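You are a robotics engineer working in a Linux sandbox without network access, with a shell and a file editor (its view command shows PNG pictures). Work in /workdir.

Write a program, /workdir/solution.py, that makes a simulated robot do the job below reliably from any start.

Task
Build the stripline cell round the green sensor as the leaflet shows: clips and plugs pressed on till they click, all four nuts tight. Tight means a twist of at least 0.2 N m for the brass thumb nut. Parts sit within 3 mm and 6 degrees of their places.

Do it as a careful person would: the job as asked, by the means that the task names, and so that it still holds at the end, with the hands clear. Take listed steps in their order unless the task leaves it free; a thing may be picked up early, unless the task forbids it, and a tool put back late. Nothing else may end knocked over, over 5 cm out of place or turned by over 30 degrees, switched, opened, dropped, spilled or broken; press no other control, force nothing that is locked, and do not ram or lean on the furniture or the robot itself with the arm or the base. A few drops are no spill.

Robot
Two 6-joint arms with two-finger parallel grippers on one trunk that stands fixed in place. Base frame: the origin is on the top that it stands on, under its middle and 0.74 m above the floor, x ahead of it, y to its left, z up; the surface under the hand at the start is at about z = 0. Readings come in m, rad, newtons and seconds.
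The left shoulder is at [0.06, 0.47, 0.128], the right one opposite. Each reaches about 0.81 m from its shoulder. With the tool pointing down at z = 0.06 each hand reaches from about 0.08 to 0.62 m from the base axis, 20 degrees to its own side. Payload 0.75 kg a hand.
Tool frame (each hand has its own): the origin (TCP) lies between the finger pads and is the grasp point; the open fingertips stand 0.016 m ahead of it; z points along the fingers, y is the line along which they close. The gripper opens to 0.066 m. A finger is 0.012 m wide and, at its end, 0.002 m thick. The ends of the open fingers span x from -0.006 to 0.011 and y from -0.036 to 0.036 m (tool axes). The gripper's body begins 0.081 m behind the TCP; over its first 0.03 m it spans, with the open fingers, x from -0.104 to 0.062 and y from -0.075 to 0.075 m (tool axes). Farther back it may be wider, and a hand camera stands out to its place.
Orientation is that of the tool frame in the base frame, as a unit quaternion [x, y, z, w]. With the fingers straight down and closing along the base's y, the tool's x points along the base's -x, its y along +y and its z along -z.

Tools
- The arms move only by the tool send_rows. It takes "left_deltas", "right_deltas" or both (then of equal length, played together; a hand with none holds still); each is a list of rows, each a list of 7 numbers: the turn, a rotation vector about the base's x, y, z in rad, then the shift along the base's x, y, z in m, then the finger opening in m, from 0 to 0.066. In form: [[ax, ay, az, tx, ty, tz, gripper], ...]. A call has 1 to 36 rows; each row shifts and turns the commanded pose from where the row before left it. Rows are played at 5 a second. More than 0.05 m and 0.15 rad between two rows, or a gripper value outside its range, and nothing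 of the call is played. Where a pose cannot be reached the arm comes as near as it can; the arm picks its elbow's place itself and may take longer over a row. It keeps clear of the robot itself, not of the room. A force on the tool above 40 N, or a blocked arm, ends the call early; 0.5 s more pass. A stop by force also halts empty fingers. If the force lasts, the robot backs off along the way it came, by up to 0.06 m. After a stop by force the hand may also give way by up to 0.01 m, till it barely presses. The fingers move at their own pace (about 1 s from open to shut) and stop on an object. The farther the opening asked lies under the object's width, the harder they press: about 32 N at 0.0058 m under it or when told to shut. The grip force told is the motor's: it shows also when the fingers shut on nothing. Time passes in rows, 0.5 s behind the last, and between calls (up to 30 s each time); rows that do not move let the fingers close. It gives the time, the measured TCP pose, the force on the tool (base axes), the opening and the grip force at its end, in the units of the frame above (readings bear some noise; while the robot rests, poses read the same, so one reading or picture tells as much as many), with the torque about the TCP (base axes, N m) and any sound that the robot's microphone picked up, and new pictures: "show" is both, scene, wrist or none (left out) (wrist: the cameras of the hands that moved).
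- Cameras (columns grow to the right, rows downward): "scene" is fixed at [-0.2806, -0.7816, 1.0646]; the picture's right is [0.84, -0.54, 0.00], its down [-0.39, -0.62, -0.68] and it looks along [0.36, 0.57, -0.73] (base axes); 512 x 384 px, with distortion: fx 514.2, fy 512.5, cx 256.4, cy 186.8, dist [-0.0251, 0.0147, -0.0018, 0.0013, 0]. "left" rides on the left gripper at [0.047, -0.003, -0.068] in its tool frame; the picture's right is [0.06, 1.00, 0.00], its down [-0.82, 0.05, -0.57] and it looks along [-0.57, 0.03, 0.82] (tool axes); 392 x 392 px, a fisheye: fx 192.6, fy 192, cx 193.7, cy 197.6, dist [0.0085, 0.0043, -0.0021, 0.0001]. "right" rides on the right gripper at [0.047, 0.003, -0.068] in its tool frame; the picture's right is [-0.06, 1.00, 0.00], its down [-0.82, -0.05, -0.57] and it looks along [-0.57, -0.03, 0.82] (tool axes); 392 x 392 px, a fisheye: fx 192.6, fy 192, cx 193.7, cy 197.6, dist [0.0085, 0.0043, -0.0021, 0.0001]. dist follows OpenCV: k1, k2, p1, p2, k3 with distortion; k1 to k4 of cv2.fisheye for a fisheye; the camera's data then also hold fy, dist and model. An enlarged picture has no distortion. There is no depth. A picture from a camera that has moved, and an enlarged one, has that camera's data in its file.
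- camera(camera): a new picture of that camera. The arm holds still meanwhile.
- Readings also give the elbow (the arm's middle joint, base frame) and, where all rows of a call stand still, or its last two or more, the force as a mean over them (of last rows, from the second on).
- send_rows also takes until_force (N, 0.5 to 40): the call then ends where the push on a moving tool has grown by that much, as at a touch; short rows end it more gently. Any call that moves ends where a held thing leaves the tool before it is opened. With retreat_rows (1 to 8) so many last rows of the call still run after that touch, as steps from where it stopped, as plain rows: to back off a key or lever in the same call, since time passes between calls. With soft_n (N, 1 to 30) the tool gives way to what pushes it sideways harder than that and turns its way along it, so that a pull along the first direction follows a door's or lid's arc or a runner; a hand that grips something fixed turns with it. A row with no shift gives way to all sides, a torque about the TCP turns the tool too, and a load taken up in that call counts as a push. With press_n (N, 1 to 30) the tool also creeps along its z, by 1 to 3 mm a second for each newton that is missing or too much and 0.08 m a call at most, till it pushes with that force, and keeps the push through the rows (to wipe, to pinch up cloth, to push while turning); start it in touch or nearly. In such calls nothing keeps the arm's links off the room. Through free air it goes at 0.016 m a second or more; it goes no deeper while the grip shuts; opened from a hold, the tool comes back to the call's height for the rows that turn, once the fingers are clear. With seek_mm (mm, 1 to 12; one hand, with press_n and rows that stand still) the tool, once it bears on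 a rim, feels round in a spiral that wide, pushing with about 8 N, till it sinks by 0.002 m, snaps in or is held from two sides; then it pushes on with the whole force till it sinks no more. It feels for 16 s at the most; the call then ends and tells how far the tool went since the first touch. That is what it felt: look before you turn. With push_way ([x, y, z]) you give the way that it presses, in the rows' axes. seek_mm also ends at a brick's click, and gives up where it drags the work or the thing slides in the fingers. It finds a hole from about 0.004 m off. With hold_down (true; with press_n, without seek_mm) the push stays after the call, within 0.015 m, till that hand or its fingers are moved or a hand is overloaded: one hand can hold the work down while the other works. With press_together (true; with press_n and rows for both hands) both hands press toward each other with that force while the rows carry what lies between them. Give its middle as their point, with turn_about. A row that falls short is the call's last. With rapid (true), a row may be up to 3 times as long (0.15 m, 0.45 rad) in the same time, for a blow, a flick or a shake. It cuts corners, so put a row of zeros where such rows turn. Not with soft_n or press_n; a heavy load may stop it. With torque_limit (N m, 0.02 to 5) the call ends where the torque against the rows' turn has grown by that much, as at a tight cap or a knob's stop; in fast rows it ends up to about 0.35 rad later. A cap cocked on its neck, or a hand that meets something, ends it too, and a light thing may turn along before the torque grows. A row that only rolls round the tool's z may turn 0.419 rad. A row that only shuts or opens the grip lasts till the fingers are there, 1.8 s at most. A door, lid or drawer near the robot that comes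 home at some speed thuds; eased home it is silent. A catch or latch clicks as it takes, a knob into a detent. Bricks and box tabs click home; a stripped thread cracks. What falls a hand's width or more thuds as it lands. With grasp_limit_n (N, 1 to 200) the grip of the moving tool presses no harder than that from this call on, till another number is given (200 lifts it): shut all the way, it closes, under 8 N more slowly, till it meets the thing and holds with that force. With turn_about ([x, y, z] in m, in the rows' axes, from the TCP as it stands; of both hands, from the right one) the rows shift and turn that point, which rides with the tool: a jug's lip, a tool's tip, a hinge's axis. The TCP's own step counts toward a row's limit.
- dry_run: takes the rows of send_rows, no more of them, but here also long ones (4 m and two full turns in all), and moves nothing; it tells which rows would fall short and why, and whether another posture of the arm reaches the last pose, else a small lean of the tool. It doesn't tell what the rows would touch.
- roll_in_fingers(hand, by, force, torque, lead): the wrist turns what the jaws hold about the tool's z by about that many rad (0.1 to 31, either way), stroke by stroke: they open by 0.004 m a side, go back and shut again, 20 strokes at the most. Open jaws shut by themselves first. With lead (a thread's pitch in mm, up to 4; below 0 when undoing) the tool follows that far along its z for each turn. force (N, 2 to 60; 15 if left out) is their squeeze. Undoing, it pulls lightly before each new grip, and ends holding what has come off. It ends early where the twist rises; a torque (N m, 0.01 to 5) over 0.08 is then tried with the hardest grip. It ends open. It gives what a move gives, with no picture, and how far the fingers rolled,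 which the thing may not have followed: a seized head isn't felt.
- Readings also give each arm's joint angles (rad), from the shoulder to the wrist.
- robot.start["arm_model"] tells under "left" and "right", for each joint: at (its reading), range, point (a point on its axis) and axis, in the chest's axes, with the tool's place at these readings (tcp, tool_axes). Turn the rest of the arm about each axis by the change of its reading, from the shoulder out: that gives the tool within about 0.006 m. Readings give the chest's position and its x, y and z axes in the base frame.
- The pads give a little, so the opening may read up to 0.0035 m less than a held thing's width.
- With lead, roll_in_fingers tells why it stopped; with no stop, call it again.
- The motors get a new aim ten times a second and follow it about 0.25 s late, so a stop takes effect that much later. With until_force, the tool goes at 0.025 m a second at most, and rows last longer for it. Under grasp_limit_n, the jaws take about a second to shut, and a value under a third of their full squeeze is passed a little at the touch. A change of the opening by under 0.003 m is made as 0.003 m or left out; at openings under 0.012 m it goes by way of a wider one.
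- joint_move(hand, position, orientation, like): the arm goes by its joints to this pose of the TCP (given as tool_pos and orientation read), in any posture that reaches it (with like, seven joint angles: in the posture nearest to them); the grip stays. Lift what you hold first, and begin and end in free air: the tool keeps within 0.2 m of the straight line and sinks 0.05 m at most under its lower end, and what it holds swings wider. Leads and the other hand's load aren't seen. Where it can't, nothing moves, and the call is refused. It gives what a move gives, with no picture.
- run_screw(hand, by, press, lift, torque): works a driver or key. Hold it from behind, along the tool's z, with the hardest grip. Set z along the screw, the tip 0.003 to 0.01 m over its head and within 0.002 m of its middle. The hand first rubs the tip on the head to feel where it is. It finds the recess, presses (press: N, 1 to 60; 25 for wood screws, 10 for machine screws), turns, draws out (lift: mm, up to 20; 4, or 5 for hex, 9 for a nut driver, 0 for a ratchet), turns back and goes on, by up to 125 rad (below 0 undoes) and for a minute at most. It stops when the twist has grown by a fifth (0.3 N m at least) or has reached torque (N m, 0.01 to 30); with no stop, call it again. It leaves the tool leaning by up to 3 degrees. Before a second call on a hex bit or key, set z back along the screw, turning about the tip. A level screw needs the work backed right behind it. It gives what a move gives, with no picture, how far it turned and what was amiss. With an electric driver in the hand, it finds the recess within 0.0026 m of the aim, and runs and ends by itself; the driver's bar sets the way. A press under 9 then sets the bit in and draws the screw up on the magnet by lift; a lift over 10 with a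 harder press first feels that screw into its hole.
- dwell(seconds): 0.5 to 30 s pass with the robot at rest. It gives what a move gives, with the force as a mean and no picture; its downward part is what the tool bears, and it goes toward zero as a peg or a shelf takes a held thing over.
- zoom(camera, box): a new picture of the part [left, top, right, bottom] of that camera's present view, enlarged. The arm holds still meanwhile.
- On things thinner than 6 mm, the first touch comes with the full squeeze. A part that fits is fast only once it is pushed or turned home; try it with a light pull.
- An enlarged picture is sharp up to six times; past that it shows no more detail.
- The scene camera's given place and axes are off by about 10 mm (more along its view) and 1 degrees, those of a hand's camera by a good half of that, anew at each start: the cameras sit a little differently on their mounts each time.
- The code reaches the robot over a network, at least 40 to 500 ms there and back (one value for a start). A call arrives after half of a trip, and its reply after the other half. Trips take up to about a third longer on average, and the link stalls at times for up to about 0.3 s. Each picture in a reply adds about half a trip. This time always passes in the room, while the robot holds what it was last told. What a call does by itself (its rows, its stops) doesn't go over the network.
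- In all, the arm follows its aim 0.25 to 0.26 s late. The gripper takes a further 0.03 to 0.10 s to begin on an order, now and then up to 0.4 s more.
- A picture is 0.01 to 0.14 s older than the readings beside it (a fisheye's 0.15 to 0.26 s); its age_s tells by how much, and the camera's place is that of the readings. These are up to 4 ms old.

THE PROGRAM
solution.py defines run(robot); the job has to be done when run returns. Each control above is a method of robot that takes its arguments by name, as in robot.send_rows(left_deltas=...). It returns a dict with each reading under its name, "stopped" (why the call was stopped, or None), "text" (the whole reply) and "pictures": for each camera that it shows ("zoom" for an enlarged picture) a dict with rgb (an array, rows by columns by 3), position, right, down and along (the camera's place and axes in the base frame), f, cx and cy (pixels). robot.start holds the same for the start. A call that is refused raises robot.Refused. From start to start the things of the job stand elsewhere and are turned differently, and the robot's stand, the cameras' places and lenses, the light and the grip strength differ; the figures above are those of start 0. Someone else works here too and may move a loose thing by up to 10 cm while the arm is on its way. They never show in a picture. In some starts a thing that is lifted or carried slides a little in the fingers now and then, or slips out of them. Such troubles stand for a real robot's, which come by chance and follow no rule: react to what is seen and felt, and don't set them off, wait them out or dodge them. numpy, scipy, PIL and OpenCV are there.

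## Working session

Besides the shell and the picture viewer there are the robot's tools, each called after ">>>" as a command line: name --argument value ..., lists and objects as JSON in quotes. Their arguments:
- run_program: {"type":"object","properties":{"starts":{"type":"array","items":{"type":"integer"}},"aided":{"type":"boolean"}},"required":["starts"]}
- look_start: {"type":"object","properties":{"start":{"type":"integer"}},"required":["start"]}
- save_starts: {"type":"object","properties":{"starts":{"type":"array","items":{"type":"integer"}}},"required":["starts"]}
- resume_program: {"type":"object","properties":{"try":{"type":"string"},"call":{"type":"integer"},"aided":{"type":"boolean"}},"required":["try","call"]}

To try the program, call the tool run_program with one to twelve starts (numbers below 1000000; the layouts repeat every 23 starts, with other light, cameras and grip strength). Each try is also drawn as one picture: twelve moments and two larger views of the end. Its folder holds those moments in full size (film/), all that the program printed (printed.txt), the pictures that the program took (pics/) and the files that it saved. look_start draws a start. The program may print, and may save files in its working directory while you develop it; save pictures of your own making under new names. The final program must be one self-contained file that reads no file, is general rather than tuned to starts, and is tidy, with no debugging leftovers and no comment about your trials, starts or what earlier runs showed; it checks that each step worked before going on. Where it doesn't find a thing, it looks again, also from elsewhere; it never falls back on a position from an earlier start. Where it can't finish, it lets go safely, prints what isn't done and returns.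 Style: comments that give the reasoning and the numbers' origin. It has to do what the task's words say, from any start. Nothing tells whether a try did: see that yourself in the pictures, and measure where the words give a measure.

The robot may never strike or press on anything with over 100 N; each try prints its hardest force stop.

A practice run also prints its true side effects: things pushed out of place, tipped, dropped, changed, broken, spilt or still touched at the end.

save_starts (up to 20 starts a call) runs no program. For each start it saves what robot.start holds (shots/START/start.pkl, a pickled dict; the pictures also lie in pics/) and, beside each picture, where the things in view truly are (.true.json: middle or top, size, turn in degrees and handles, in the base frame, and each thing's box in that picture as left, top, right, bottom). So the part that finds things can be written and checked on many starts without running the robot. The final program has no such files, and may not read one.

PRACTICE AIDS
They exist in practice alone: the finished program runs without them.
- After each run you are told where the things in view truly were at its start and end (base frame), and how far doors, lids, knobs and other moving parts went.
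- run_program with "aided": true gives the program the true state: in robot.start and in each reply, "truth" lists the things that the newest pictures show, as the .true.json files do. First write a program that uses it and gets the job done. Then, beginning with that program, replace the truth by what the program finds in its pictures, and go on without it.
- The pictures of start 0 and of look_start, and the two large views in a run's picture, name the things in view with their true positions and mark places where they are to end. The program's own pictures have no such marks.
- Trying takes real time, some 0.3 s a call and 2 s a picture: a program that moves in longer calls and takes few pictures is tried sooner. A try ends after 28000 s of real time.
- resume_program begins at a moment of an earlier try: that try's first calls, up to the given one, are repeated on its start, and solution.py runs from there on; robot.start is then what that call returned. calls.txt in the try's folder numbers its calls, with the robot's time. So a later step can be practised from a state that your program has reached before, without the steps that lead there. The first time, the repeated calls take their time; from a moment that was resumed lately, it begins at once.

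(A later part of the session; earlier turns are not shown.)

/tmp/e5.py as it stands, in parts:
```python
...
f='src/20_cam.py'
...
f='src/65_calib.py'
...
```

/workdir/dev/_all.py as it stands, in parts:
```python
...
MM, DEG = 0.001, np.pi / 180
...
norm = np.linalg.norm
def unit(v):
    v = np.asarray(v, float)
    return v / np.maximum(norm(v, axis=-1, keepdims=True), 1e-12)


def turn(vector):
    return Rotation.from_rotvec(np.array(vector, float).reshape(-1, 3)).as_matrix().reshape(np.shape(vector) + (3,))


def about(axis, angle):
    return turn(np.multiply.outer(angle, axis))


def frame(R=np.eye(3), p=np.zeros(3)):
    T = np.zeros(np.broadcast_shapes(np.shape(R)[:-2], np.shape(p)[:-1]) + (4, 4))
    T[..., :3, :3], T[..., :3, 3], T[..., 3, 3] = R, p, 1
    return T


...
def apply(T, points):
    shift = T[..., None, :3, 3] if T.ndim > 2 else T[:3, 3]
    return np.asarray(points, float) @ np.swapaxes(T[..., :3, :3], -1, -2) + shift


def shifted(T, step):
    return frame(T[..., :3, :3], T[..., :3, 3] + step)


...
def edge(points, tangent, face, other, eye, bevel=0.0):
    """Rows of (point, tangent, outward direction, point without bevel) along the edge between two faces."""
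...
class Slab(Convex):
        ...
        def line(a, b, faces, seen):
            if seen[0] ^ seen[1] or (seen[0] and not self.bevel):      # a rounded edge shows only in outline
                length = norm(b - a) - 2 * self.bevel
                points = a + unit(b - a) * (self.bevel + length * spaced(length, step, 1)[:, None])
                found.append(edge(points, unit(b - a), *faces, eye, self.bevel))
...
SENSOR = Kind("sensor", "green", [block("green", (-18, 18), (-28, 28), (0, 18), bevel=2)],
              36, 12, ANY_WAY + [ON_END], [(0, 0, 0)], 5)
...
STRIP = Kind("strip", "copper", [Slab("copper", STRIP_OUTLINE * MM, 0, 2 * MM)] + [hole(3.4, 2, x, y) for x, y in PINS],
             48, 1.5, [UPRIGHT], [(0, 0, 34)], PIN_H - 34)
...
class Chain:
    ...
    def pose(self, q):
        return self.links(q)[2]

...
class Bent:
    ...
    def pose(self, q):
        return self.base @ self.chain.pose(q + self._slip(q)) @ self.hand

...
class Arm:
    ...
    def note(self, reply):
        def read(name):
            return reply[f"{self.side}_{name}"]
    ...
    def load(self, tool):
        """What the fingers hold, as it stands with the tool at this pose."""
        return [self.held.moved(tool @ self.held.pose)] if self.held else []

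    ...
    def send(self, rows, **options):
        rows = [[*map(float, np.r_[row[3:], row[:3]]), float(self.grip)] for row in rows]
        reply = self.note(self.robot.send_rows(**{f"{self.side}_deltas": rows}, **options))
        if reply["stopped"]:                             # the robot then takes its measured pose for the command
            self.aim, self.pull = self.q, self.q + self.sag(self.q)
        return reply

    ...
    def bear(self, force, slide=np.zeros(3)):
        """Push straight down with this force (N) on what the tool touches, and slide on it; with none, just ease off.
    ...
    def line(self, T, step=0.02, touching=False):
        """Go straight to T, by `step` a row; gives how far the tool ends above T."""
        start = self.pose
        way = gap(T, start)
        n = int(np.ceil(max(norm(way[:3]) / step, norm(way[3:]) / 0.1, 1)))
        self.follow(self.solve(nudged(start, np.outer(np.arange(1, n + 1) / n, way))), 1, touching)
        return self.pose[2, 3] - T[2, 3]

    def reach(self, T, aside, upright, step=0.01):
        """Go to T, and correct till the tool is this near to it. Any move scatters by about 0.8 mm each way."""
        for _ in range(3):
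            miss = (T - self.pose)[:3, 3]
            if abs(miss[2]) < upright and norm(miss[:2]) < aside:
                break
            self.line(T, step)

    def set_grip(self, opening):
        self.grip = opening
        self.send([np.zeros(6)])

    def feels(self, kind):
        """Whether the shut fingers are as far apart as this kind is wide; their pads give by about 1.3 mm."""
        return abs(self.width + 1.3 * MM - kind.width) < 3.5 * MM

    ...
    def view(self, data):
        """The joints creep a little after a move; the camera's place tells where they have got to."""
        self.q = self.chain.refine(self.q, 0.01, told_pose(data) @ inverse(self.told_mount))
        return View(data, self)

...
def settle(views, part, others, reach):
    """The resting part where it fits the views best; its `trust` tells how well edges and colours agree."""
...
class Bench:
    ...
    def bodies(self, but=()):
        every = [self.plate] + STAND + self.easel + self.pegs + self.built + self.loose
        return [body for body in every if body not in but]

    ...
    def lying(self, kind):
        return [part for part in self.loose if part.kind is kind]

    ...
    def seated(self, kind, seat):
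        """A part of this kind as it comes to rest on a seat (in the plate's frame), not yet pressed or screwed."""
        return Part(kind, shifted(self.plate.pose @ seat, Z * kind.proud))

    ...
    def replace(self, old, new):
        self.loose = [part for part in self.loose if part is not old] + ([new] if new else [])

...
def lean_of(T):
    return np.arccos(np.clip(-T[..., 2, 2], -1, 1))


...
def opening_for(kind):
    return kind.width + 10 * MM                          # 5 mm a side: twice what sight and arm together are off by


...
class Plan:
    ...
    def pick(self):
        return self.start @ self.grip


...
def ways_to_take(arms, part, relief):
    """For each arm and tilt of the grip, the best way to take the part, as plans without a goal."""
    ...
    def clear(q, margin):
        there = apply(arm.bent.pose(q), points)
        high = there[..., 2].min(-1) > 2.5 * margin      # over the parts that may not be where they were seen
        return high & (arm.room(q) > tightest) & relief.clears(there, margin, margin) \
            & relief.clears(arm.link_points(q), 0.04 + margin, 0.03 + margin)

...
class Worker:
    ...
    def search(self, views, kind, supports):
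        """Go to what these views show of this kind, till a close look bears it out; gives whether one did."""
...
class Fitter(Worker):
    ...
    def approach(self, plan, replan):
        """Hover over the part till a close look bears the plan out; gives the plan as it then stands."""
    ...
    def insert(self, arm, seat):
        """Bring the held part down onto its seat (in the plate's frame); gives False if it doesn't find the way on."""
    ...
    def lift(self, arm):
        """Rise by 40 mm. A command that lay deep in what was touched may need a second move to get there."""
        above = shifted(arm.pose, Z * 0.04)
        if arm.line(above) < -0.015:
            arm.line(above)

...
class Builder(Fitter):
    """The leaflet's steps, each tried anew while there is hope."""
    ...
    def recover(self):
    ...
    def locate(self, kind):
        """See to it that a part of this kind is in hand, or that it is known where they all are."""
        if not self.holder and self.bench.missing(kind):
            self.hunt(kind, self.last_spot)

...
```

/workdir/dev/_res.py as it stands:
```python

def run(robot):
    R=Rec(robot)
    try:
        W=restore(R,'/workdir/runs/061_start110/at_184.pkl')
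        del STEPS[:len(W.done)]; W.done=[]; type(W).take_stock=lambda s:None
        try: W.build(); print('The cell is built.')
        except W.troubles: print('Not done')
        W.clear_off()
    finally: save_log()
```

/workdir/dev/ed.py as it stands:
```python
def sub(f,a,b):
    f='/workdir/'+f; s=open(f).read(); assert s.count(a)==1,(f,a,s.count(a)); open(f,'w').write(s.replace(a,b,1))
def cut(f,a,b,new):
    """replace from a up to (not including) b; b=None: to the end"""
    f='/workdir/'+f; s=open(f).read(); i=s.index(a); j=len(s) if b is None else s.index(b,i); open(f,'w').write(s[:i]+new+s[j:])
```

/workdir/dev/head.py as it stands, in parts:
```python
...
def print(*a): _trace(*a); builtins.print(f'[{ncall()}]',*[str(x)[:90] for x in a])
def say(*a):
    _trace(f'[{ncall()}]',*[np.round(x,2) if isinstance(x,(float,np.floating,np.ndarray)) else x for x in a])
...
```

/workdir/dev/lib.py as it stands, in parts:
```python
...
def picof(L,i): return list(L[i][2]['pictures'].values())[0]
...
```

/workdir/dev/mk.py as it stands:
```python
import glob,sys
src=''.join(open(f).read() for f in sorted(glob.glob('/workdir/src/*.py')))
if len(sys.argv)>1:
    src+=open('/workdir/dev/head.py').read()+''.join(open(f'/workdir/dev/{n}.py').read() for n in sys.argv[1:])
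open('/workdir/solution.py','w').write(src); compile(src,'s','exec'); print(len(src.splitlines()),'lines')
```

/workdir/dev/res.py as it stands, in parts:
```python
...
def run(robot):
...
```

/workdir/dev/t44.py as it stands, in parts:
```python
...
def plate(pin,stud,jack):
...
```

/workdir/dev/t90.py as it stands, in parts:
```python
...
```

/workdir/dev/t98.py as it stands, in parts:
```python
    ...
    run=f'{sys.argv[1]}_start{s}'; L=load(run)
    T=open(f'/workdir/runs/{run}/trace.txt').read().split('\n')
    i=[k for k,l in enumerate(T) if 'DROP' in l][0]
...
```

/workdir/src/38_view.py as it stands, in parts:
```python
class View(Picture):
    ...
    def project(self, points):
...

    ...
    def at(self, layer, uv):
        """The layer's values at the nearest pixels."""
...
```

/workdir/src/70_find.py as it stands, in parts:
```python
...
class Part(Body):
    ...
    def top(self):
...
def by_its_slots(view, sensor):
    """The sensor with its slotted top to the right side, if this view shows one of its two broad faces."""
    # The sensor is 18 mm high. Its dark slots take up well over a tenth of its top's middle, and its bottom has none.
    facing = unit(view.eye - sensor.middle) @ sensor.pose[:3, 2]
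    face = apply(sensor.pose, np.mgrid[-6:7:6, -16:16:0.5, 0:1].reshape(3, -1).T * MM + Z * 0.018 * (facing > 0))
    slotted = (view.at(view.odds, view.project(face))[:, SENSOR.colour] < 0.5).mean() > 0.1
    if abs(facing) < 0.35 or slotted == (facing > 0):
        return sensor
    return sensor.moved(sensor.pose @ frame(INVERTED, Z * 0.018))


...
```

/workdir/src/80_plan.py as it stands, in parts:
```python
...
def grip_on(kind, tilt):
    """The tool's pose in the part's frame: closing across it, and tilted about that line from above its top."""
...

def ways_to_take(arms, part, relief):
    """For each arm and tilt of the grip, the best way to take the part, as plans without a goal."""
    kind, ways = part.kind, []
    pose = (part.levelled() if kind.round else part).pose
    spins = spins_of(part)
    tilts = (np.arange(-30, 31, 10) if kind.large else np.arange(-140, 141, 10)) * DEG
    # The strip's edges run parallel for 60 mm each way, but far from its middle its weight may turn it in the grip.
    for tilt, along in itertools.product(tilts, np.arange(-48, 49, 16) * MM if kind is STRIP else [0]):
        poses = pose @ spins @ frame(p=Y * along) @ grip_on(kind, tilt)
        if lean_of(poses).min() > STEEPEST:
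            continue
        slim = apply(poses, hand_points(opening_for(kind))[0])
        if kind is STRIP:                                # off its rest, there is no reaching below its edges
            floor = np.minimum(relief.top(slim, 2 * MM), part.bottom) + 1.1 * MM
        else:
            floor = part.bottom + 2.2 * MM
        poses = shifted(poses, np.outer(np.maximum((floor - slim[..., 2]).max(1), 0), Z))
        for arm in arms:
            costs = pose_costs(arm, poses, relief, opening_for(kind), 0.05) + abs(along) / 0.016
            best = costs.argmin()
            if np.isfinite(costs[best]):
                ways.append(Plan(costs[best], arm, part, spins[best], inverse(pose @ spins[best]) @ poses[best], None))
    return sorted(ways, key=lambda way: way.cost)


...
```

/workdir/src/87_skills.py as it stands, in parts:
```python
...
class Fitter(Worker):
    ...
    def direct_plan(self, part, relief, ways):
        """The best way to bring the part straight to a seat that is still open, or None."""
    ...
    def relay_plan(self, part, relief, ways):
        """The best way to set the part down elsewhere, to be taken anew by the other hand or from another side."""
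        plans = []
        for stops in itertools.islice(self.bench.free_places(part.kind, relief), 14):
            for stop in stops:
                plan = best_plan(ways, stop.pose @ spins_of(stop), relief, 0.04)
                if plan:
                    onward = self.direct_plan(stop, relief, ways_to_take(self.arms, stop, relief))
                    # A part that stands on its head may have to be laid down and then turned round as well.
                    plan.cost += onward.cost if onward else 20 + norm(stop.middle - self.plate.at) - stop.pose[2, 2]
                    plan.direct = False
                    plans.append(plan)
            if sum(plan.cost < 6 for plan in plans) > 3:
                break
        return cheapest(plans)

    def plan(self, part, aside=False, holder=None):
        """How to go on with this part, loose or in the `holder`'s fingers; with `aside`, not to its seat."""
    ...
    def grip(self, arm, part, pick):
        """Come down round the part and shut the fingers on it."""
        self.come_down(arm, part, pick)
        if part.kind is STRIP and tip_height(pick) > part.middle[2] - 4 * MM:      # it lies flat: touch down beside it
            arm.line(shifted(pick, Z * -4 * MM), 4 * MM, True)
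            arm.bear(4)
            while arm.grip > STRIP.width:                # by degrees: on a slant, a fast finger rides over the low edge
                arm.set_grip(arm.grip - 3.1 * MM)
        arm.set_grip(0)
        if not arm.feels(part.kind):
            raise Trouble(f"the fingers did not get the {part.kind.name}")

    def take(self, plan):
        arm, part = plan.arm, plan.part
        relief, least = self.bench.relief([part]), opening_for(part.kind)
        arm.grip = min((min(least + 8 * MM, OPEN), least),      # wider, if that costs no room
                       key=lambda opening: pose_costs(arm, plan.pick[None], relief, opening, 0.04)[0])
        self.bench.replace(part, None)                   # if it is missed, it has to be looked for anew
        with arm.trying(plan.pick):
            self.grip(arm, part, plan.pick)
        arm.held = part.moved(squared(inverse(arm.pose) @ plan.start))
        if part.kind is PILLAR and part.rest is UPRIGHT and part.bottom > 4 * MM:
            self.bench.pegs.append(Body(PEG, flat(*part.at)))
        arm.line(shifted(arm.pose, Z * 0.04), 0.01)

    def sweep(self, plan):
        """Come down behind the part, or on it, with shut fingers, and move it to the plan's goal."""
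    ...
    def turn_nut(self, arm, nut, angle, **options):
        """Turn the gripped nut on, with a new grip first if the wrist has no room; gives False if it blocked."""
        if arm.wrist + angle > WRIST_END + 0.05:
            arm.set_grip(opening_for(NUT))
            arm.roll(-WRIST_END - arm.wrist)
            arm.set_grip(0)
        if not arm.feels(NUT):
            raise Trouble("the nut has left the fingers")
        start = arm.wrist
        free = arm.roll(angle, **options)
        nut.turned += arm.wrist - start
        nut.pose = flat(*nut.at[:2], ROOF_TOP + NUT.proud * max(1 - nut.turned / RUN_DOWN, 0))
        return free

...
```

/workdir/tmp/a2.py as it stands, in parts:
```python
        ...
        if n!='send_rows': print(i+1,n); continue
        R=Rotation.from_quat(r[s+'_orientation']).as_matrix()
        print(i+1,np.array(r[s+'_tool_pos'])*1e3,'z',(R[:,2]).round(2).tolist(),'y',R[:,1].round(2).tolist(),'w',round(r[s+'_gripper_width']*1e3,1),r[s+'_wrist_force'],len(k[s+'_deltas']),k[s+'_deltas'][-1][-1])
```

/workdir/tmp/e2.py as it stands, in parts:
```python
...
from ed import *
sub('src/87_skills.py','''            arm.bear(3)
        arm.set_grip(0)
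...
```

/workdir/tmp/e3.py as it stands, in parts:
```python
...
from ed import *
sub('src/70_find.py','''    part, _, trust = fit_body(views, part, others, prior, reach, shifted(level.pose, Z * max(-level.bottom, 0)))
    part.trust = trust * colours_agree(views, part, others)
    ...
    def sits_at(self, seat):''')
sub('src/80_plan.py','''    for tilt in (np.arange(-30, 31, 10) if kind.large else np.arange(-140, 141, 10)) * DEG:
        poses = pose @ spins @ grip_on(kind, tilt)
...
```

```bash
cd /workdir && cat > dev/t99.py <<'EOF'
import sys; sys.path.insert(0,'/workdir/dev')
from t90 import *
import re,glob
out=[]
for d in sorted(glob.glob('/workdir/runs/06[134]_*')):
    run=d.split('/')[-1]; L=load(run)
    T=open(d+'/trace.txt').read()
    n=int(re.search(r'\[(\d+)\] CP sensor0',T)[1]); W=at(run,n); p=(W.bench.lying(SENSOR) or [None])[0]
    if p is None: continue
    calls=[int(c) for c in re.findall(r'\[(\d+)\]   seen sensor',T)]
    res=[]
    for c in calls[:1]+calls[-1:]*(run!='064_start2'):
        for i in range(n+1,c+1):
            name,k,r=L[i]
            if name in('send_rows','joint_move'):
                for arm in W.arms: arm.note(r)
        arm=W.arms[k.get('camera')=='right']; v=arm.view(picof(L,c))
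        q=p if c==calls[0] else W.bench.seated(SENSOR,SENSOR.seats[0])
        s=max((settle([v],q,W.bench.bodies([p]),r*MM) for r in (2.5,6,12)),key=lambda f:f.trust)
        if s.trust<0.5: res.append('-'); continue
        facing=unit(v.eye-s.middle)@s.pose[:3,2]
        face=apply(s.pose,np.mgrid[-6:7:6,-16:16:0.5,0:1].reshape(3,-1).T*MM+Z*0.018*(facing>0))
        uv=v.project(face); g=v.at(v.soft,uv)[:,1]
        res.append(f"{(v.at(v.odds,uv)[:,SENSOR.colour]<0.5).mean():.2f}/{np.percentile(g,12)/np.percentile(g,75):.2f}")
    out.append(run[1:3]+'_'+run[9:]+' '+' '.join(res))
print(' | '.join(out))
EOF
python dev/t99.py; grep -n "    def at" -A6 src/38_view.py
```

```text
61_104 - 0.22/0.60 | 61_105 0.21/0.60 0.20/0.60 | 61_110 - 0.21/0.62 | 61_111 0.22/0.60 0.18/0.59 | 61_128 0.19/0.58 0.20/0.59 | 61_130 0.18/0.61 0.17/0.60 | 61_143 - 0.19/0.62 | 61_152 0.17/0.52 0.17/0.52 | 61_156 0.14/0.65 0.15/0.63 | 61_176 0.14/0.60 0.17/0.60 | 61_202 0.15/0.60 0.13/0.60 | 61_93 0.24/0.60 0.22/0.60 | 63_0 0.19/0.60 0.20/0.57 | 63_1 0.20/0.60 0.21/0.59 | 63_10 0.19/0.59 0.22/0.60 | 63_11 0.20/0.64 0.21/0.61 | 63_2 0.13/0.62 0.14/0.63 | 63_3 0.17/0.60 0.21/0.60 | 63_4 0.22/0.64 0.15/0.65 | 63_5 - 0.23/0.57 | 63_6 0.19/0.63 0.18/0.59 | 63_7 0.21/0.62 0.24/0.61 | 63_8 0.21/0.59 0.20/0.61 | 63_9 0.22/0.63 0.17/0.62 | 64_1 0.20/0.60 0.22/0.60 | 64_10 0.20/0.60 0.20/0.60 | 64_11 0.18/0.64 0.20/0.60 | 64_12 0.20/0.57 0.26/0.58 | 64_13 0.17/0.61 0.22/0.61 | 64_2 0.10/0.65 | 64_3 0.20/0.59 0.21/0.61 | 64_5 0.23/0.58 0.21/0.58 | 64_6 0.18/0.64 0.17/0.62 | 64_7 0.22/0.61 0.24/0.60
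49:    def at(self, layer, uv):
50-        """The layer's values at the nearest pixels."""
51-        u, v = np.moveaxis(np.clip(np.rint(uv), 0, self.size - 1).astype(int), -1, 0)
52-        return layer[v, u]
53-
54-    def clear_of(self, bodies, points):
55-        """Which of the points are in the picture, with neither these bodies nor the fingers before them."""
```

```bash
cd /workdir && cat > tmp/e5.py <<'EOF'
import sys; sys.path.insert(0,'dev')
from ed import *
sub('src/70_find.py','''    # The sensor is 18 mm high. Its dark slots take up well over a tenth of its top's middle, and its bottom has none.
''','''    # The sensor is 18 mm high. Its slots take up a quarter of its top's middle, and its bottom has none.
''')
sub('src/70_find.py','''    slotted = (view.at(view.odds, view.project(face))[:, SENSOR.colour] < 0.5).mean() > 0.1
''','''    dark, bright = np.percentile(view.at(view.soft, view.project(face))[:, 1], (12, 75))
    slotted = dark < 0.78 * bright                       # they show 0.5 to 0.65 times as bright as the green
''')
sub('src/87_skills.py','''                    onward = self.direct_plan(stop, relief, ways_to_take(self.arms, stop, relief))
                    # A part that stands on its head may have to be laid down and then turned round as well.
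                    plan.cost += onward.cost if onward else 20 + norm(stop.middle - self.plate.at) - stop.pose[2, 2]
''','''                    grips = ways_to_take(self.arms, stop, relief)
                    onward = self.direct_plan(stop, relief, grips)
                    # If yet another stop is needed, the best is one where a hand can come from nearest its proper top.
                    from_below = min((way.grip[2, 2] for way in grips), default=1)
                    plan.cost += onward.cost if onward else 20 + norm(stop.middle - self.plate.at) + 4 * from_below
''')
EOF
python tmp/e5.py; cat > tmp/a6.py <<'EOF'
import sys; sys.path.insert(0,'/workdir/dev')
from t90 import *
import re
np.set_printoptions(precision=1,suppress=True,linewidth=160)
W=at('064_start2',174); import time
p=W.bench.lying(SENSOR)[0]
for k in range(4):
    t=time.time(); plan=W.plan(p); print(plan.arm.side,round(plan.cost,1),plan.direct,plan.goal[:3,3].round(2).tolist(),plan.goal[:3,2].round(1),round(lean_of(plan.pick)/DEG),round(time.time()-t,1))
    if plan.direct: break
    q=Part(SENSOR,plan.goal); W.bench.replace(p,q); p=q
for s in (1,3,5,6,7,10,11,12,13):
    run=f'064_start{s}'; L=load(run); T=open(f'runs/{run}/trace.txt').read(); T=T[T.index('DROP'):]
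    o=[]
    for m in re.finditer(r'\[(\d+)\] take strip (\w) (.*)\n',T):
        c=int(m[1]); side={'l':'left','r':'right'}[m[2]]; rest=T[m.end():]
        nxt=re.search(r'Trouble: (.*)|  held \[',rest)
        res='OK' if not nxt[1] else 'miss' if 'did not get' in nxt[1] else 'slip'+re.search(r'row (\d+)',nxt[1])[1] if 'left the' in nxt[1] else '?'
        i=next((i for i in range(c+1,c+22) if L[i][0]=='send_rows' and L[i][1][side+'_deltas'][-1][-1]==0),None)
        if i is None: continue
        r=L[i][2]; R=Rotation.from_quat(r[side+'_orientation']).as_matrix()
        z0=L[i-5][2][side+'_tool_pos'][2]
        o.append(f"{res} w{r[side+'_gripper_width']*1e3:.1f} r{abs(np.degrees(np.arcsin(R[2,1]))):.0f} p{np.degrees(np.arcsin(R[2,0])):.0f} dz{(r[side+'_tool_pos'][2]-z0)*1e3:.1f}")
    print(s,' | '.join(o))
EOF
python tmp/a6.py
```

```text
right 17.2 False [0.14, 0.05, 0.03] [0.5 0.9 0. ] 0 9.7
left 3.1 False [0.14, -0.18, 0.0] [0. 0. 1.] 40 3.3
right 0.6 True [0.28, -0.02, 0.01] [0. 0. 1.] 0 0.1
1 OK w47.4 r21 p-17 dz-2.0
3 slip4 w47.5 r27 p11 dz-2.4 | miss w0.0 r27 p11 dz-2.9 | slip5 w47.5 r28 p7 dz-2.3 | slip5 w47.5 r28 p7 dz-2.3 | slip3 w47.5 r20 p9 dz-1.4 | slip5 w47.5 r22 p9 dz-1.8 | slip5 w47.5 r17 p-1 dz-1.5 | miss w0.0 r20 p2 dz-2.9 | slip5 w47.5 r16 p-2 dz-1.3 | OK w47.5 r2 p-6 dz-18.6
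5 OK w47.5 r1 p-5 dz-52.1
6 slip3 w47.1 r30 p14 dz-2.3 | miss w16.3 r32 p13 dz0.0 | miss w0.0 r24 p8 dz-3.2 | slip3 w47.1 r28 p13 dz-2.5 | slip3 w47.1 r28 p13 dz-2.5 | miss w0.0 r25 p0 dz-2.8 | miss w0.0 r28 p13 dz-2.8 | slip3 w47.4 r31 p6 dz-3.0 | miss w0.0 r30 p5 dz-0.7 | slip4 w47.1 r23 p-22 dz-2.5 | slip5 w47.4 r23 p-22 dz-2.4 | slip15 w47.4 r23 p-22 dz-2.2 | OK w47.4 r5 p0 dz0.2
7 slip4 w47.3 r28 p18 dz-2.4 | slip3 w47.3 r27 p9 dz-2.2 | slip3 w47.3 r27 p8 dz-2.3 | slip3 w47.3 r28 p9 dz-2.2 | slip3 w47.3 r28 p8 dz-2.2 | slip5 w47.3 r27 p21 dz-2.2 | slip3 w47.2 r28 p10 dz-2.5 | slip4 w47.2 r28 p10 dz-2.5 | slip3 w47.3 r26 p9 dz-2.4 | slip4 w47.2 r28 p21 dz-2.2 | slip3 w47.2 r28 p9 dz-2.2 | slip4 w47.3 r28 p21 dz-1.9 | slip3 w47.2 r28 p9 dz-2.4
10 slip9 w47.3 r27 p-9 dz-2.3 | slip4 w47.3 r25 p19 dz-2.0 | miss w0.0 r29 p9 dz-3.1 | slip4 w47.3 r25 p18 dz-2.5 | OK w47.3 r25 p9 dz-2.5
11 miss w16.5 r45 p-16 dz11.5 | OK w47.5 r24 p-1 dz-2.2
12 slip5 w47.3 r24 p-10 dz-1.9 | slip11 w47.3 r24 p-10 dz-2.0 | slip10 w47.3 r25 p-10 dz-2.1 | slip3 w47.3 r25 p6 dz-2.4 | slip3 w47.3 r25 p19 dz-2.1 | miss w0.0 r26 p19 dz-6.0 | slip4 w47.3 r24 p6 dz-2.3 | miss w0.0 r25 p6 dz-3.1 | miss w0.0 r26 p-3 dz0.4 | OK w47.3 r24 p-5 dz-2.1 | OK w47.5 r1 p4 dz0.0
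13 OK w47.5 r20 p11 dz-1.8
```

```bash
cd /workdir; ls runs/064_start7 | grep at_ | sort -t_ -k2 -n | head -7 | tr '\n' ' '; cat > dev/xgrip.py <<'EOF'
VARIANTS=[dict(),dict(roll=-7),dict(limit=10),dict(push=12),dict(roll=-7,limit=10),dict(roll=7),dict(pitch=0),dict(pitch=0,roll=-7),dict(pitch=0,limit=10),dict(pitch=0,roll=-7,push=12),dict(pitch=0,roll=-11),dict(pitch=0,roll=-7,limit=5)]*2
def build(W):
    W.locate(STRIP)
    for v in VARIANTS:
      try:
        W.locate(STRIP); part=W.bench.lying(STRIP)[0]
        for a in W.arms: a.shunned.clear()
        plan=W.approach(W.plan(part),W.plan); arm,part=plan.arm,plan.part; pick=plan.pick
        tip=apply(pick,np.array([3,0,16])*MM)
        def about_tip(T,axis,ang): return frame(p=tip)@frame(turn(axis*ang))@frame(p=-tip)@T
        if 'pitch' in v: pick=about_tip(pick,pick[:3,1],np.arcsin(pick[:3,0]@part.pose[:3,2])*-1)
        if 'roll' in v:
            ax=unit(np.cross(-pick[:3,2],Z)@part.pose[:3,1]*part.pose[:3,1]); pick=shifted(about_tip(pick,ax,-v['roll']*DEG),Z*0.5*MM*v['roll'])
        arm.grip=opening_for(STRIP)
        arm.line(shifted(pick,Z*0.04)); arm.reach(shifted(pick,Z*0.012),1.5*MM,3*MM); arm.line(pick,0.005,True)
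        arm.line(shifted(pick,Z*-4*MM),4*MM,True); arm.bear(v.get('push',4))
        while arm.grip>STRIP.width+3*MM: arm.set_grip(arm.grip-3.1*MM)
        arm.grip=0; arm.send([np.zeros(6)],grasp_limit_n=v.get('limit',200)); arm.send([np.zeros(6)]*3)
        R=arm.pose[:3,:3]; msg=f"{v} {arm.side[0]} w{arm.width*1e3:.1f} roll{abs(np.degrees(np.arcsin(R[2,1]))):.0f} pitch{np.degrees(np.arcsin(R[:,0]@part.pose[:3,2])):.0f} F{arm.force.round(0)}"
        low=arm.pose; res='miss'
        if arm.feels(STRIP):
            try:
                arm.line(shifted(low,Z*0.035),0.01); arm.send([np.zeros(6)]*5); res='HELD' if arm.feels(STRIP) else 'gone'
                arm.line(shifted(low,Z*0.002),0.01,True)
            except Trouble as t: res='slip'
        say('VAR',res,msg)
        arm.grip=opening_for(STRIP); arm.send([np.zeros(6)],grasp_limit_n=200); arm.bear(0); W.lift(arm)
      except Exception as t: say('VAR error',v,repr(t)[:80]); W.recover()
Builder.build=build
EOF
python dev/res.py 064_start7 135 xgrip
```

```text
at_43.pkl at_66.pkl at_97.pkl at_121.pkl at_134.pkl at_159.pkl at_184.pkl 2728 lines
064_start7 135
```

>>> resume_program --try "064_start7" --call 135

```text
start 7: the program crashed; ended at 268 s after 0 calls; force stops 0; side effects: none; picture: runs/065_start7/film.png
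truly, at the start (base frame, m): pillar middle [0.378, 0.256, 0.044], turned 180.0 degrees; pillar middle [0.378, 0.204, 0.044], turned 180.0 degrees; pillar middle [0.326, 0.256, 0.044], turned 180.0 degrees; pillar middle [0.326, 0.204, 0.044], turned 180.0 degrees; white insulator middle [0.112, 0.222, 0.017], turned -40.0 degrees; white insulator middle [0.157, 0.246, 0.017], turned 151.0 degrees; green sensor middle [0.55, -0.274, 0.009], turned 158.0 degrees; copper strip middle [0.509, 0.123, 0.013], turned -92.0 degrees; cell roof middle [0.492, -0.117, 0.026], turned -81.0 degrees; brass thumb nut middle [0.033, -0.246, 0.009], turned -169.0 degrees; brass thumb nut middle [0.472, -0.361, 0.009], turned 147.0 degrees; brass thumb nut middle [0.257, -0.422, 0.009], turned 98.0 degrees; brass thumb nut middle [0.121, -0.096, 0.009], turned -100.0 degrees; contact clip middle [0.439, 0.31, 0.008], turned -3.0 degrees; contact clip middle [0.207, 0.306, 0.008], turned 45.0 degrees; blue attenuator middle [0.115, -0.304, 0.009], turned 41.0 degrees
truly, at the end (base frame, m): pillar middle [0.378, 0.256, 0.044], turned 180.0 degrees; pillar middle [0.378, 0.204, 0.044], turned 180.0 degrees; pillar middle [0.326, 0.256, 0.044], turned 180.0 degrees; pillar middle [0.326, 0.204, 0.044], turned 180.0 degrees; white insulator middle [0.285, 0.07, 0.029], turned 17.0 degrees; white insulator middle [0.285, -0.11, 0.029], turned 29.0 degrees; green sensor middle [0.285, -0.02, 0.021], turned -91.0 degrees; copper strip middle [0.316, -0.016, 0.024], turned -90.0 degrees; cell roof middle [0.492, -0.117, 0.026], turned -81.0 degrees; brass thumb nut middle [0.033, -0.246, 0.009], turned -169.0 degrees; brass thumb nut middle [0.472, -0.361, 0.009], turned 147.0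 degrees; brass thumb nut middle [0.257, -0.422, 0.009], turned 98.0 degrees; brass thumb nut middle [0.121, -0.096, 0.009], turned -100.0 degrees; contact clip middle [0.439, 0.31, 0.008], turned -3.0 degrees; contact clip middle [0.207, 0.306, 0.008], turned 45.0 degrees; blue attenuator middle [0.115, -0.304, 0.009], turned 41.0 degrees
Traceback (most recent call last):
  File "solution.py", line 2723, in run
    W=restore(R,'/workdir/runs/064_start7/at_135.pkl')
  File "solution.py", line 2609, in restore
    BASE[0],W=U(open(path,'rb')).load(); W.troubles=(Trouble,R.Refused)
                ~~~~^^^^^^^^^^^
FileNotFoundError: [Errno 2] No such file or directory: '/workdir/runs/064_start7/at_135.pkl'
```

```bash
cd /workdir && python dev/res.py 064_start7 134 xgrip
```

```text
2728 lines
064_start7 134
```

>>> resume_program --try "064_start7" --call 134

```text
start 7: the program ran to its end; ended at 868 s after 409 calls; force stops 0; side effects: none; picture: runs/066_start7/film.png
truly, at the start (base frame, m): pillar middle [0.378, 0.256, 0.044], turned 180.0 degrees; pillar middle [0.378, 0.204, 0.044], turned 180.0 degrees; pillar middle [0.326, 0.256, 0.044], turned 180.0 degrees; pillar middle [0.326, 0.204, 0.044], turned 180.0 degrees; white insulator middle [0.112, 0.222, 0.017], turned -40.0 degrees; white insulator middle [0.157, 0.246, 0.017], turned 151.0 degrees; green sensor middle [0.55, -0.274, 0.009], turned 158.0 degrees; copper strip middle [0.509, 0.123, 0.013], turned -92.0 degrees; cell roof middle [0.492, -0.117, 0.026], turned -81.0 degrees; brass thumb nut middle [0.033, -0.246, 0.009], turned -169.0 degrees; brass thumb nut middle [0.472, -0.361, 0.009], turned 147.0 degrees; brass thumb nut middle [0.257, -0.422,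 0.009], turned 98.0 degrees; brass thumb nut middle [0.121, -0.096, 0.009], turned -100.0 degrees; contact clip middle [0.439, 0.31, 0.008], turned -3.0 degrees; contact clip middle [0.207, 0.306, 0.008], turned 45.0 degrees; blue attenuator middle [0.115, -0.304, 0.009], turned 41.0 degrees
truly, at the end (base frame, m): pillar middle [0.378, 0.256, 0.044], turned 180.0 degrees; pillar middle [0.378, 0.204, 0.044], turned 180.0 degrees; pillar middle [0.326, 0.256, 0.044], turned 180.0 degrees; pillar middle [0.326, 0.204, 0.044], turned 180.0 degrees; white insulator middle [0.283, 0.068, 0.029], turned 18.0 degrees; white insulator middle [0.28, -0.112, 0.029], turned 28.0 degrees; green sensor middle [0.282, -0.021, 0.021], turned -91.0 degrees; copper strip middle [0.319, -0.022, 0.031], turned -91.0 degrees; cell roof middle [0.492, -0.117, 0.026], turned -81.0 degrees; brass thumb nut middle [0.033, -0.246, 0.009], turned -169.0 degrees; brass thumb nut middle [0.472, -0.361, 0.009], turned 147.0 degrees; brass thumb nut middle [0.257, -0.422, 0.009], turned 98.0 degrees; brass thumb nut middle [0.121, -0.096, 0.009], turned -100.0 degrees; contact clip middle [0.439, 0.31, 0.008], turned -3.0 degrees; contact clip middle [0.207, 0.306, 0.008], turned 45.0 degrees; blue attenuator middle [0.115, -0.304, 0.009], turned 41.0 degrees
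[542] The cell is built.
```

```bash
cd /workdir && grep VAR runs/066_start7/trace.txt | cut -c1-130
```

```text
[159] VAR slip {} r w47.2 roll28 pitch10 F[8. 9. 6.]
[177] VAR HELD {'roll': -7} r w46.8 roll22 pitch10 F[-1. -3.  6.]
[194] VAR miss {'limit': 10} r w0.0 roll29 pitch10 F[4. 4. 4.]
[212] VAR slip {'push': 12} r w47.2 roll30 pitch11 F[ 5.  7. 16.]
[228] VAR slip {'roll': -7, 'limit': 10} r w47.3 roll23 pitch10 F[2. 2. 7.]
[243] VAR miss {'roll': 7} r w0.0 roll36 pitch10 F[7. 8. 4.]
[261] VAR slip {'pitch': 0} r w47.4 roll31 pitch0 F[4. 6. 4.]
[277] VAR slip {'pitch': 0, 'roll': -7} r w47.0 roll23 pitch0 F[ 0. -0.  6.]
[292] VAR miss {'pitch': 0, 'limit': 10} r w0.0 roll29 pitch0 F[5. 5. 6.]
[308] VAR slip {'pitch': 0, 'roll': -7, 'push': 12} r w47.0 roll23 pitch1 F[ 3.  3. 15.]
[328] VAR slip {'pitch': 0, 'roll': -11} r w46.9 roll20 pitch1 F[5. 7. 8.]
[344] VAR slip {'pitch': 0, 'roll': -7, 'limit': 5} r w47.7 roll23 pitch1 F[-2. -2.  5.]
[363] VAR miss {} r w0.0 roll30 pitch11 F[-4. -6.  2.]
[381] VAR slip {'roll': -7} r w47.0 roll22 pitch0 F[6. 7. 8.]
[404] VAR miss {'limit': 10} r w0.0 roll31 pitch0 F[ 3.  7. 10.]
[421] VAR miss {'push': 12} r w0.0 roll32 pitch1 F[ 1.  4. 17.]
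[440] VAR slip {'roll': -7, 'limit': 10} r w47.4 roll22 pitch10 F[-1. -1.  8.]
[455] VAR miss {'roll': 7} r w0.0 roll36 pitch10 F[-2. -2.  3.]
[471] VAR slip {'pitch': 0} r w47.4 roll28 pitch1 F[8. 9. 8.]
[487] VAR slip {'pitch': 0, 'roll': -7} r w46.9 roll21 pitch1 F[2. 1. 8.]
[503] VAR slip {'pitch': 0, 'limit': 10} r w47.7 roll28 pitch1 F[ 9. 11.  9.]
[519] VAR slip {'pitch': 0, 'roll': -7, 'push': 12} r w46.9 roll20 pitch1 F[-2. -3. 14.]
[534] VAR miss {'pitch': 0, 'roll': -11} r w16.6 roll16 pitch1 F[-6. -7. 19.]
[540] VAR error {'pitch': 0, 'roll': -7, 'limit': 5} Trouble('the strip is no longer where it was')
```

```bash
cd /workdir && python - <<'EOF'
s=open('dev/xgrip.py').read()
s=s.replace(s.split('\n')[0],"VARIANTS=[dict(roll=-7,away=4),dict(roll=-7,level=10),dict(away=4),dict(roll=-7,away=4,level=10),dict(roll=-7,side=4),dict(roll=-7,away=-2)]*4")
s=s.replace("        while arm.grip>STRIP.width+3*MM","        up=unit(part.pose[:3,2]*[-1,-1,0]*np.sign(part.pose[2,2]))\n        if 'side' in v: arm.bear(4,up*v['side']*MM); arm.bear(8)\n        while arm.grip>STRIP.width+3*MM")
s=s.replace("                arm.line(shifted(low,Z*0.035),0.01);","""                T=low
                if 'level' in v or 'away' in v:
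                    ax=unit(np.cross(-low[:3,2],Z)@part.pose[:3,1]*part.pose[:3,1]); tip=apply(low,np.array([3,0,16])*MM)
                    T=shifted(about_tip(low,ax,v.get('level',0)*DEG),up*v.get('away',0)*MM+Z*4*MM); arm.line(T,0.002)
                arm.line(shifted(T,Z*0.035),0.01);""")
open('dev/xgrip.py','w').write(s)
EOF
python dev/res.py 064_start7 134 xgrip
```

```text
2734 lines
064_start7 134
```

>>> resume_program --try "064_start7" --call 134

```text
start 7: the program ran to its end; ended at 937 s after 458 calls; force stops 0; side effects: none; picture: runs/067_start7/film.png
truly, at the start (base frame, m): pillar middle [0.378, 0.256, 0.044], turned 180.0 degrees; pillar middle [0.378, 0.204, 0.044], turned 180.0 degrees; pillar middle [0.326, 0.256, 0.044], turned 180.0 degrees; pillar middle [0.326, 0.204, 0.044], turned 180.0 degrees; white insulator middle [0.112, 0.222, 0.017], turned -40.0 degrees; white insulator middle [0.157, 0.246, 0.017], turned 151.0 degrees; green sensor middle [0.55, -0.274, 0.009], turned 158.0 degrees; copper strip middle [0.509, 0.123, 0.013], turned -92.0 degrees; cell roof middle [0.492, -0.117, 0.026], turned -81.0 degrees; brass thumb nut middle [0.033, -0.246, 0.009], turned -169.0 degrees; brass thumb nut middle [0.472, -0.361, 0.009], turned 147.0 degrees; brass thumb nut middle [0.257, -0.422, 0.009], turned 98.0 degrees; brass thumb nut middle [0.121, -0.096, 0.009], turned -100.0 degrees; contact clip middle [0.439, 0.31, 0.008], turned -3.0 degrees; contact clip middle [0.207, 0.306, 0.008], turned 45.0 degrees; blue attenuator middle [0.115, -0.304, 0.009], turned 41.0 degrees
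truly, at the end (base frame, m): pillar middle [0.378, 0.256, 0.044], turned 180.0 degrees; pillar middle [0.378, 0.204, 0.044], turned 180.0 degrees; pillar middle [0.326, 0.256, 0.044], turned 180.0 degrees; pillar middle [0.326, 0.204, 0.044], turned 180.0 degrees; white insulator middle [0.285, 0.069, 0.029], turned 19.0 degrees; white insulator middle [0.284, -0.111, 0.029], turned 25.0 degrees; green sensor middle [0.284, -0.021, 0.021], turned -91.0 degrees; copper strip middle [0.316, -0.03, 0.024], turned -91.0 degrees; cell roof middle [0.492, -0.117, 0.026], turned -81.0 degrees; brass thumb nut middle [0.033, -0.246, 0.009], turned -169.0 degrees; brass thumb nut middle [0.472, -0.361, 0.009], turned 147.0 degrees; brass thumb nut middle [0.257, -0.422, 0.009], turned 98.0 degrees; brass thumb nut middle [0.121, -0.096, 0.009], turned -100.0 degrees; blue attenuator middle [0.115, -0.304, 0.009], turned 41.0 degrees; red load middle [0.452, -0.301, 0.009], turned 122.0 degrees; coaxial plug holder middle [0.35, -0.27, 0.007], turned -90.0 degrees
[590] The cell is built.
```

```bash
cd /workdir && grep VAR runs/067_start7/trace.txt | cut -d' ' -f3- | tr -d "'" | cut -c1-75 | sort -k2
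```

```text
miss {away: 4} r w0.0 roll28 pitch11 F[ 1. -1.  3.]
miss {away: 4} r w0.0 roll29 pitch11 F[5. 3. 4.]
miss {away: 4} r w0.0 roll30 pitch10 F[2. 0. 4.]
slip {away: 4} r w47.2 roll27 pitch21 F[3. 3. 7.]
HELD {roll: -7, away: -2} r w46.8 roll22 pitch10 F[4. 3. 6.]
slip {roll: -7, away: -2} r w47.0 roll23 pitch10 F[-2. -2.  6.]
gone {roll: -7, away: -2} r w47.2 roll23 pitch10 F[4. 4. 6.]
slip {roll: -7, away: -2} r w47.3 roll24 pitch1 F[3. 3. 8.]
miss {roll: -7, away: 4, level: 10} r w15.5 roll19 pitch21 F[-7. -9. 20.]
HELD {roll: -7, away: 4, level: 10} r w46.7 roll21 pitch10 F[4. 3. 8.]
HELD {roll: -7, away: 4, level: 10} r w46.9 roll23 pitch10 F[ 0. -0.  4.]
slip {roll: -7, away: 4, level: 10} r w46.9 roll24 pitch11 F[-0. -0.  6.]
miss {roll: -7, away: 4} r w0.0 roll21 pitch21 F[-1. -0.  8.]
HELD {roll: -7, away: 4} r w46.9 roll21 pitch20 F[6. 6. 9.]
HELD {roll: -7, away: 4} r w46.9 roll22 pitch9 F[5. 6. 6.]
HELD {roll: -7, away: 4} r w47.2 roll23 pitch10 F[-0. -0.  4.]
HELD {roll: -7, level: 10} r w46.8 roll20 pitch11 F[2. 2. 7.]
HELD {roll: -7, level: 10} r w46.8 roll22 pitch10 F[-2. -2.  7.]
HELD {roll: -7, level: 10} r w46.9 roll20 pitch21 F[-1. -0.  5.]
slip {roll: -7, level: 10} r w47.0 roll22 pitch10 F[6. 7. 7.]
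slip {roll: -7, side: 4} r w44.8 roll23 pitch10 F[-1. -2.  9.]
slip {roll: -7, side: 4} r w46.1 roll23 pitch11 F[ 2.  2. 10.]
HELD {roll: -7, side: 4} r w46.9 roll22 pitch10 F[ 2.  2. 11.]
slip {roll: -7, side: 4} r w47.0 roll22 pitch11 F[ 5.  6. 16.]
```

```bash
cd /workdir && cat > tmp/e6.py <<'EOF'
import sys; sys.path.insert(0,'dev')
from ed import *
sub('src/80_plan.py','''    # The strip's edges run parallel for 60 mm each way, but far from its middle its weight may turn it in the grip.
    for tilt, along in itertools.product(tilts, np.arange(-48, 49, 16) * MM if kind is STRIP else [0]):
        poses = pose @ spins @ frame(p=Y * along) @ grip_on(kind, tilt)
''','''    for tilt, (offset, extra) in itertools.product(tilts, grip_offsets(part)):
        poses = pose @ offset @ spins @ grip_on(kind, tilt)
''')
sub('src/80_plan.py',' + abs(along) / 0.016\n',' + extra\n')
sub('src/80_plan.py','''def ways_to_take(arms, part, relief):''','''def grip_offsets(part):
    """How a grip may lie off the part's middle (in its own frame), each with what that adds to the cost."""
    if part.kind is not STRIP:
        return [(frame(), 0)]
    # The strip's edges run parallel for 60 mm each way, but far from its middle its weight may turn it in the grip.
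    # If it lies on one edge, a hand that leans 7 degrees less gets its 2 mm thick fingertip farther round that edge.
    slant = part.pose[2, 0]
    rolls = [(np.sign(slant) * 7 * DEG, 0), (0, 1.5)] if abs(slant) > np.sin(15 * DEG) else [(0, 0)]
    return [(frame(about(Y, roll), Y * along * MM), extra + abs(along) / 16)
            for roll, extra in rolls for along in range(-48, 49, 16)]


def ways_to_take(arms, part, relief):''')
sub('src/87_skills.py','''        arm.line(shifted(arm.pose, Z * 0.04), 0.01)

    def sweep''','''        if part.leans:                                   # the hold is slight: first ease its low edge clear
            arm.line(shifted(arm.pose, (Z - unit(part.pose[:3, 2] * [1, 1, 0])) * 4 * MM), 2 * MM)
        arm.line(shifted(arm.pose, Z * 0.04), 0.01)

    def sweep''')
EOF
python tmp/e6.py; python dev/t98.py 063 2,3,7,10 | grep plan; python dev/mk.py spies butter3; grep -nE '^.{121,}$' src/*.py
```

```text
    plan ('left', np.float64(2.5), True, [-3.0, -11.0, 15.0], 21) 0.3
    plan ('left', np.float64(4.2), True, [0.0, 31.0, 13.0], 13) 0.9
    plan ('left', np.float64(2.7), True, [-1.0, -11.0, 12.0], 21) 0.4
    plan ('left', np.float64(4.2), True, [2.0, 17.0, 13.0], 18) 1.7
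2720 lines
```

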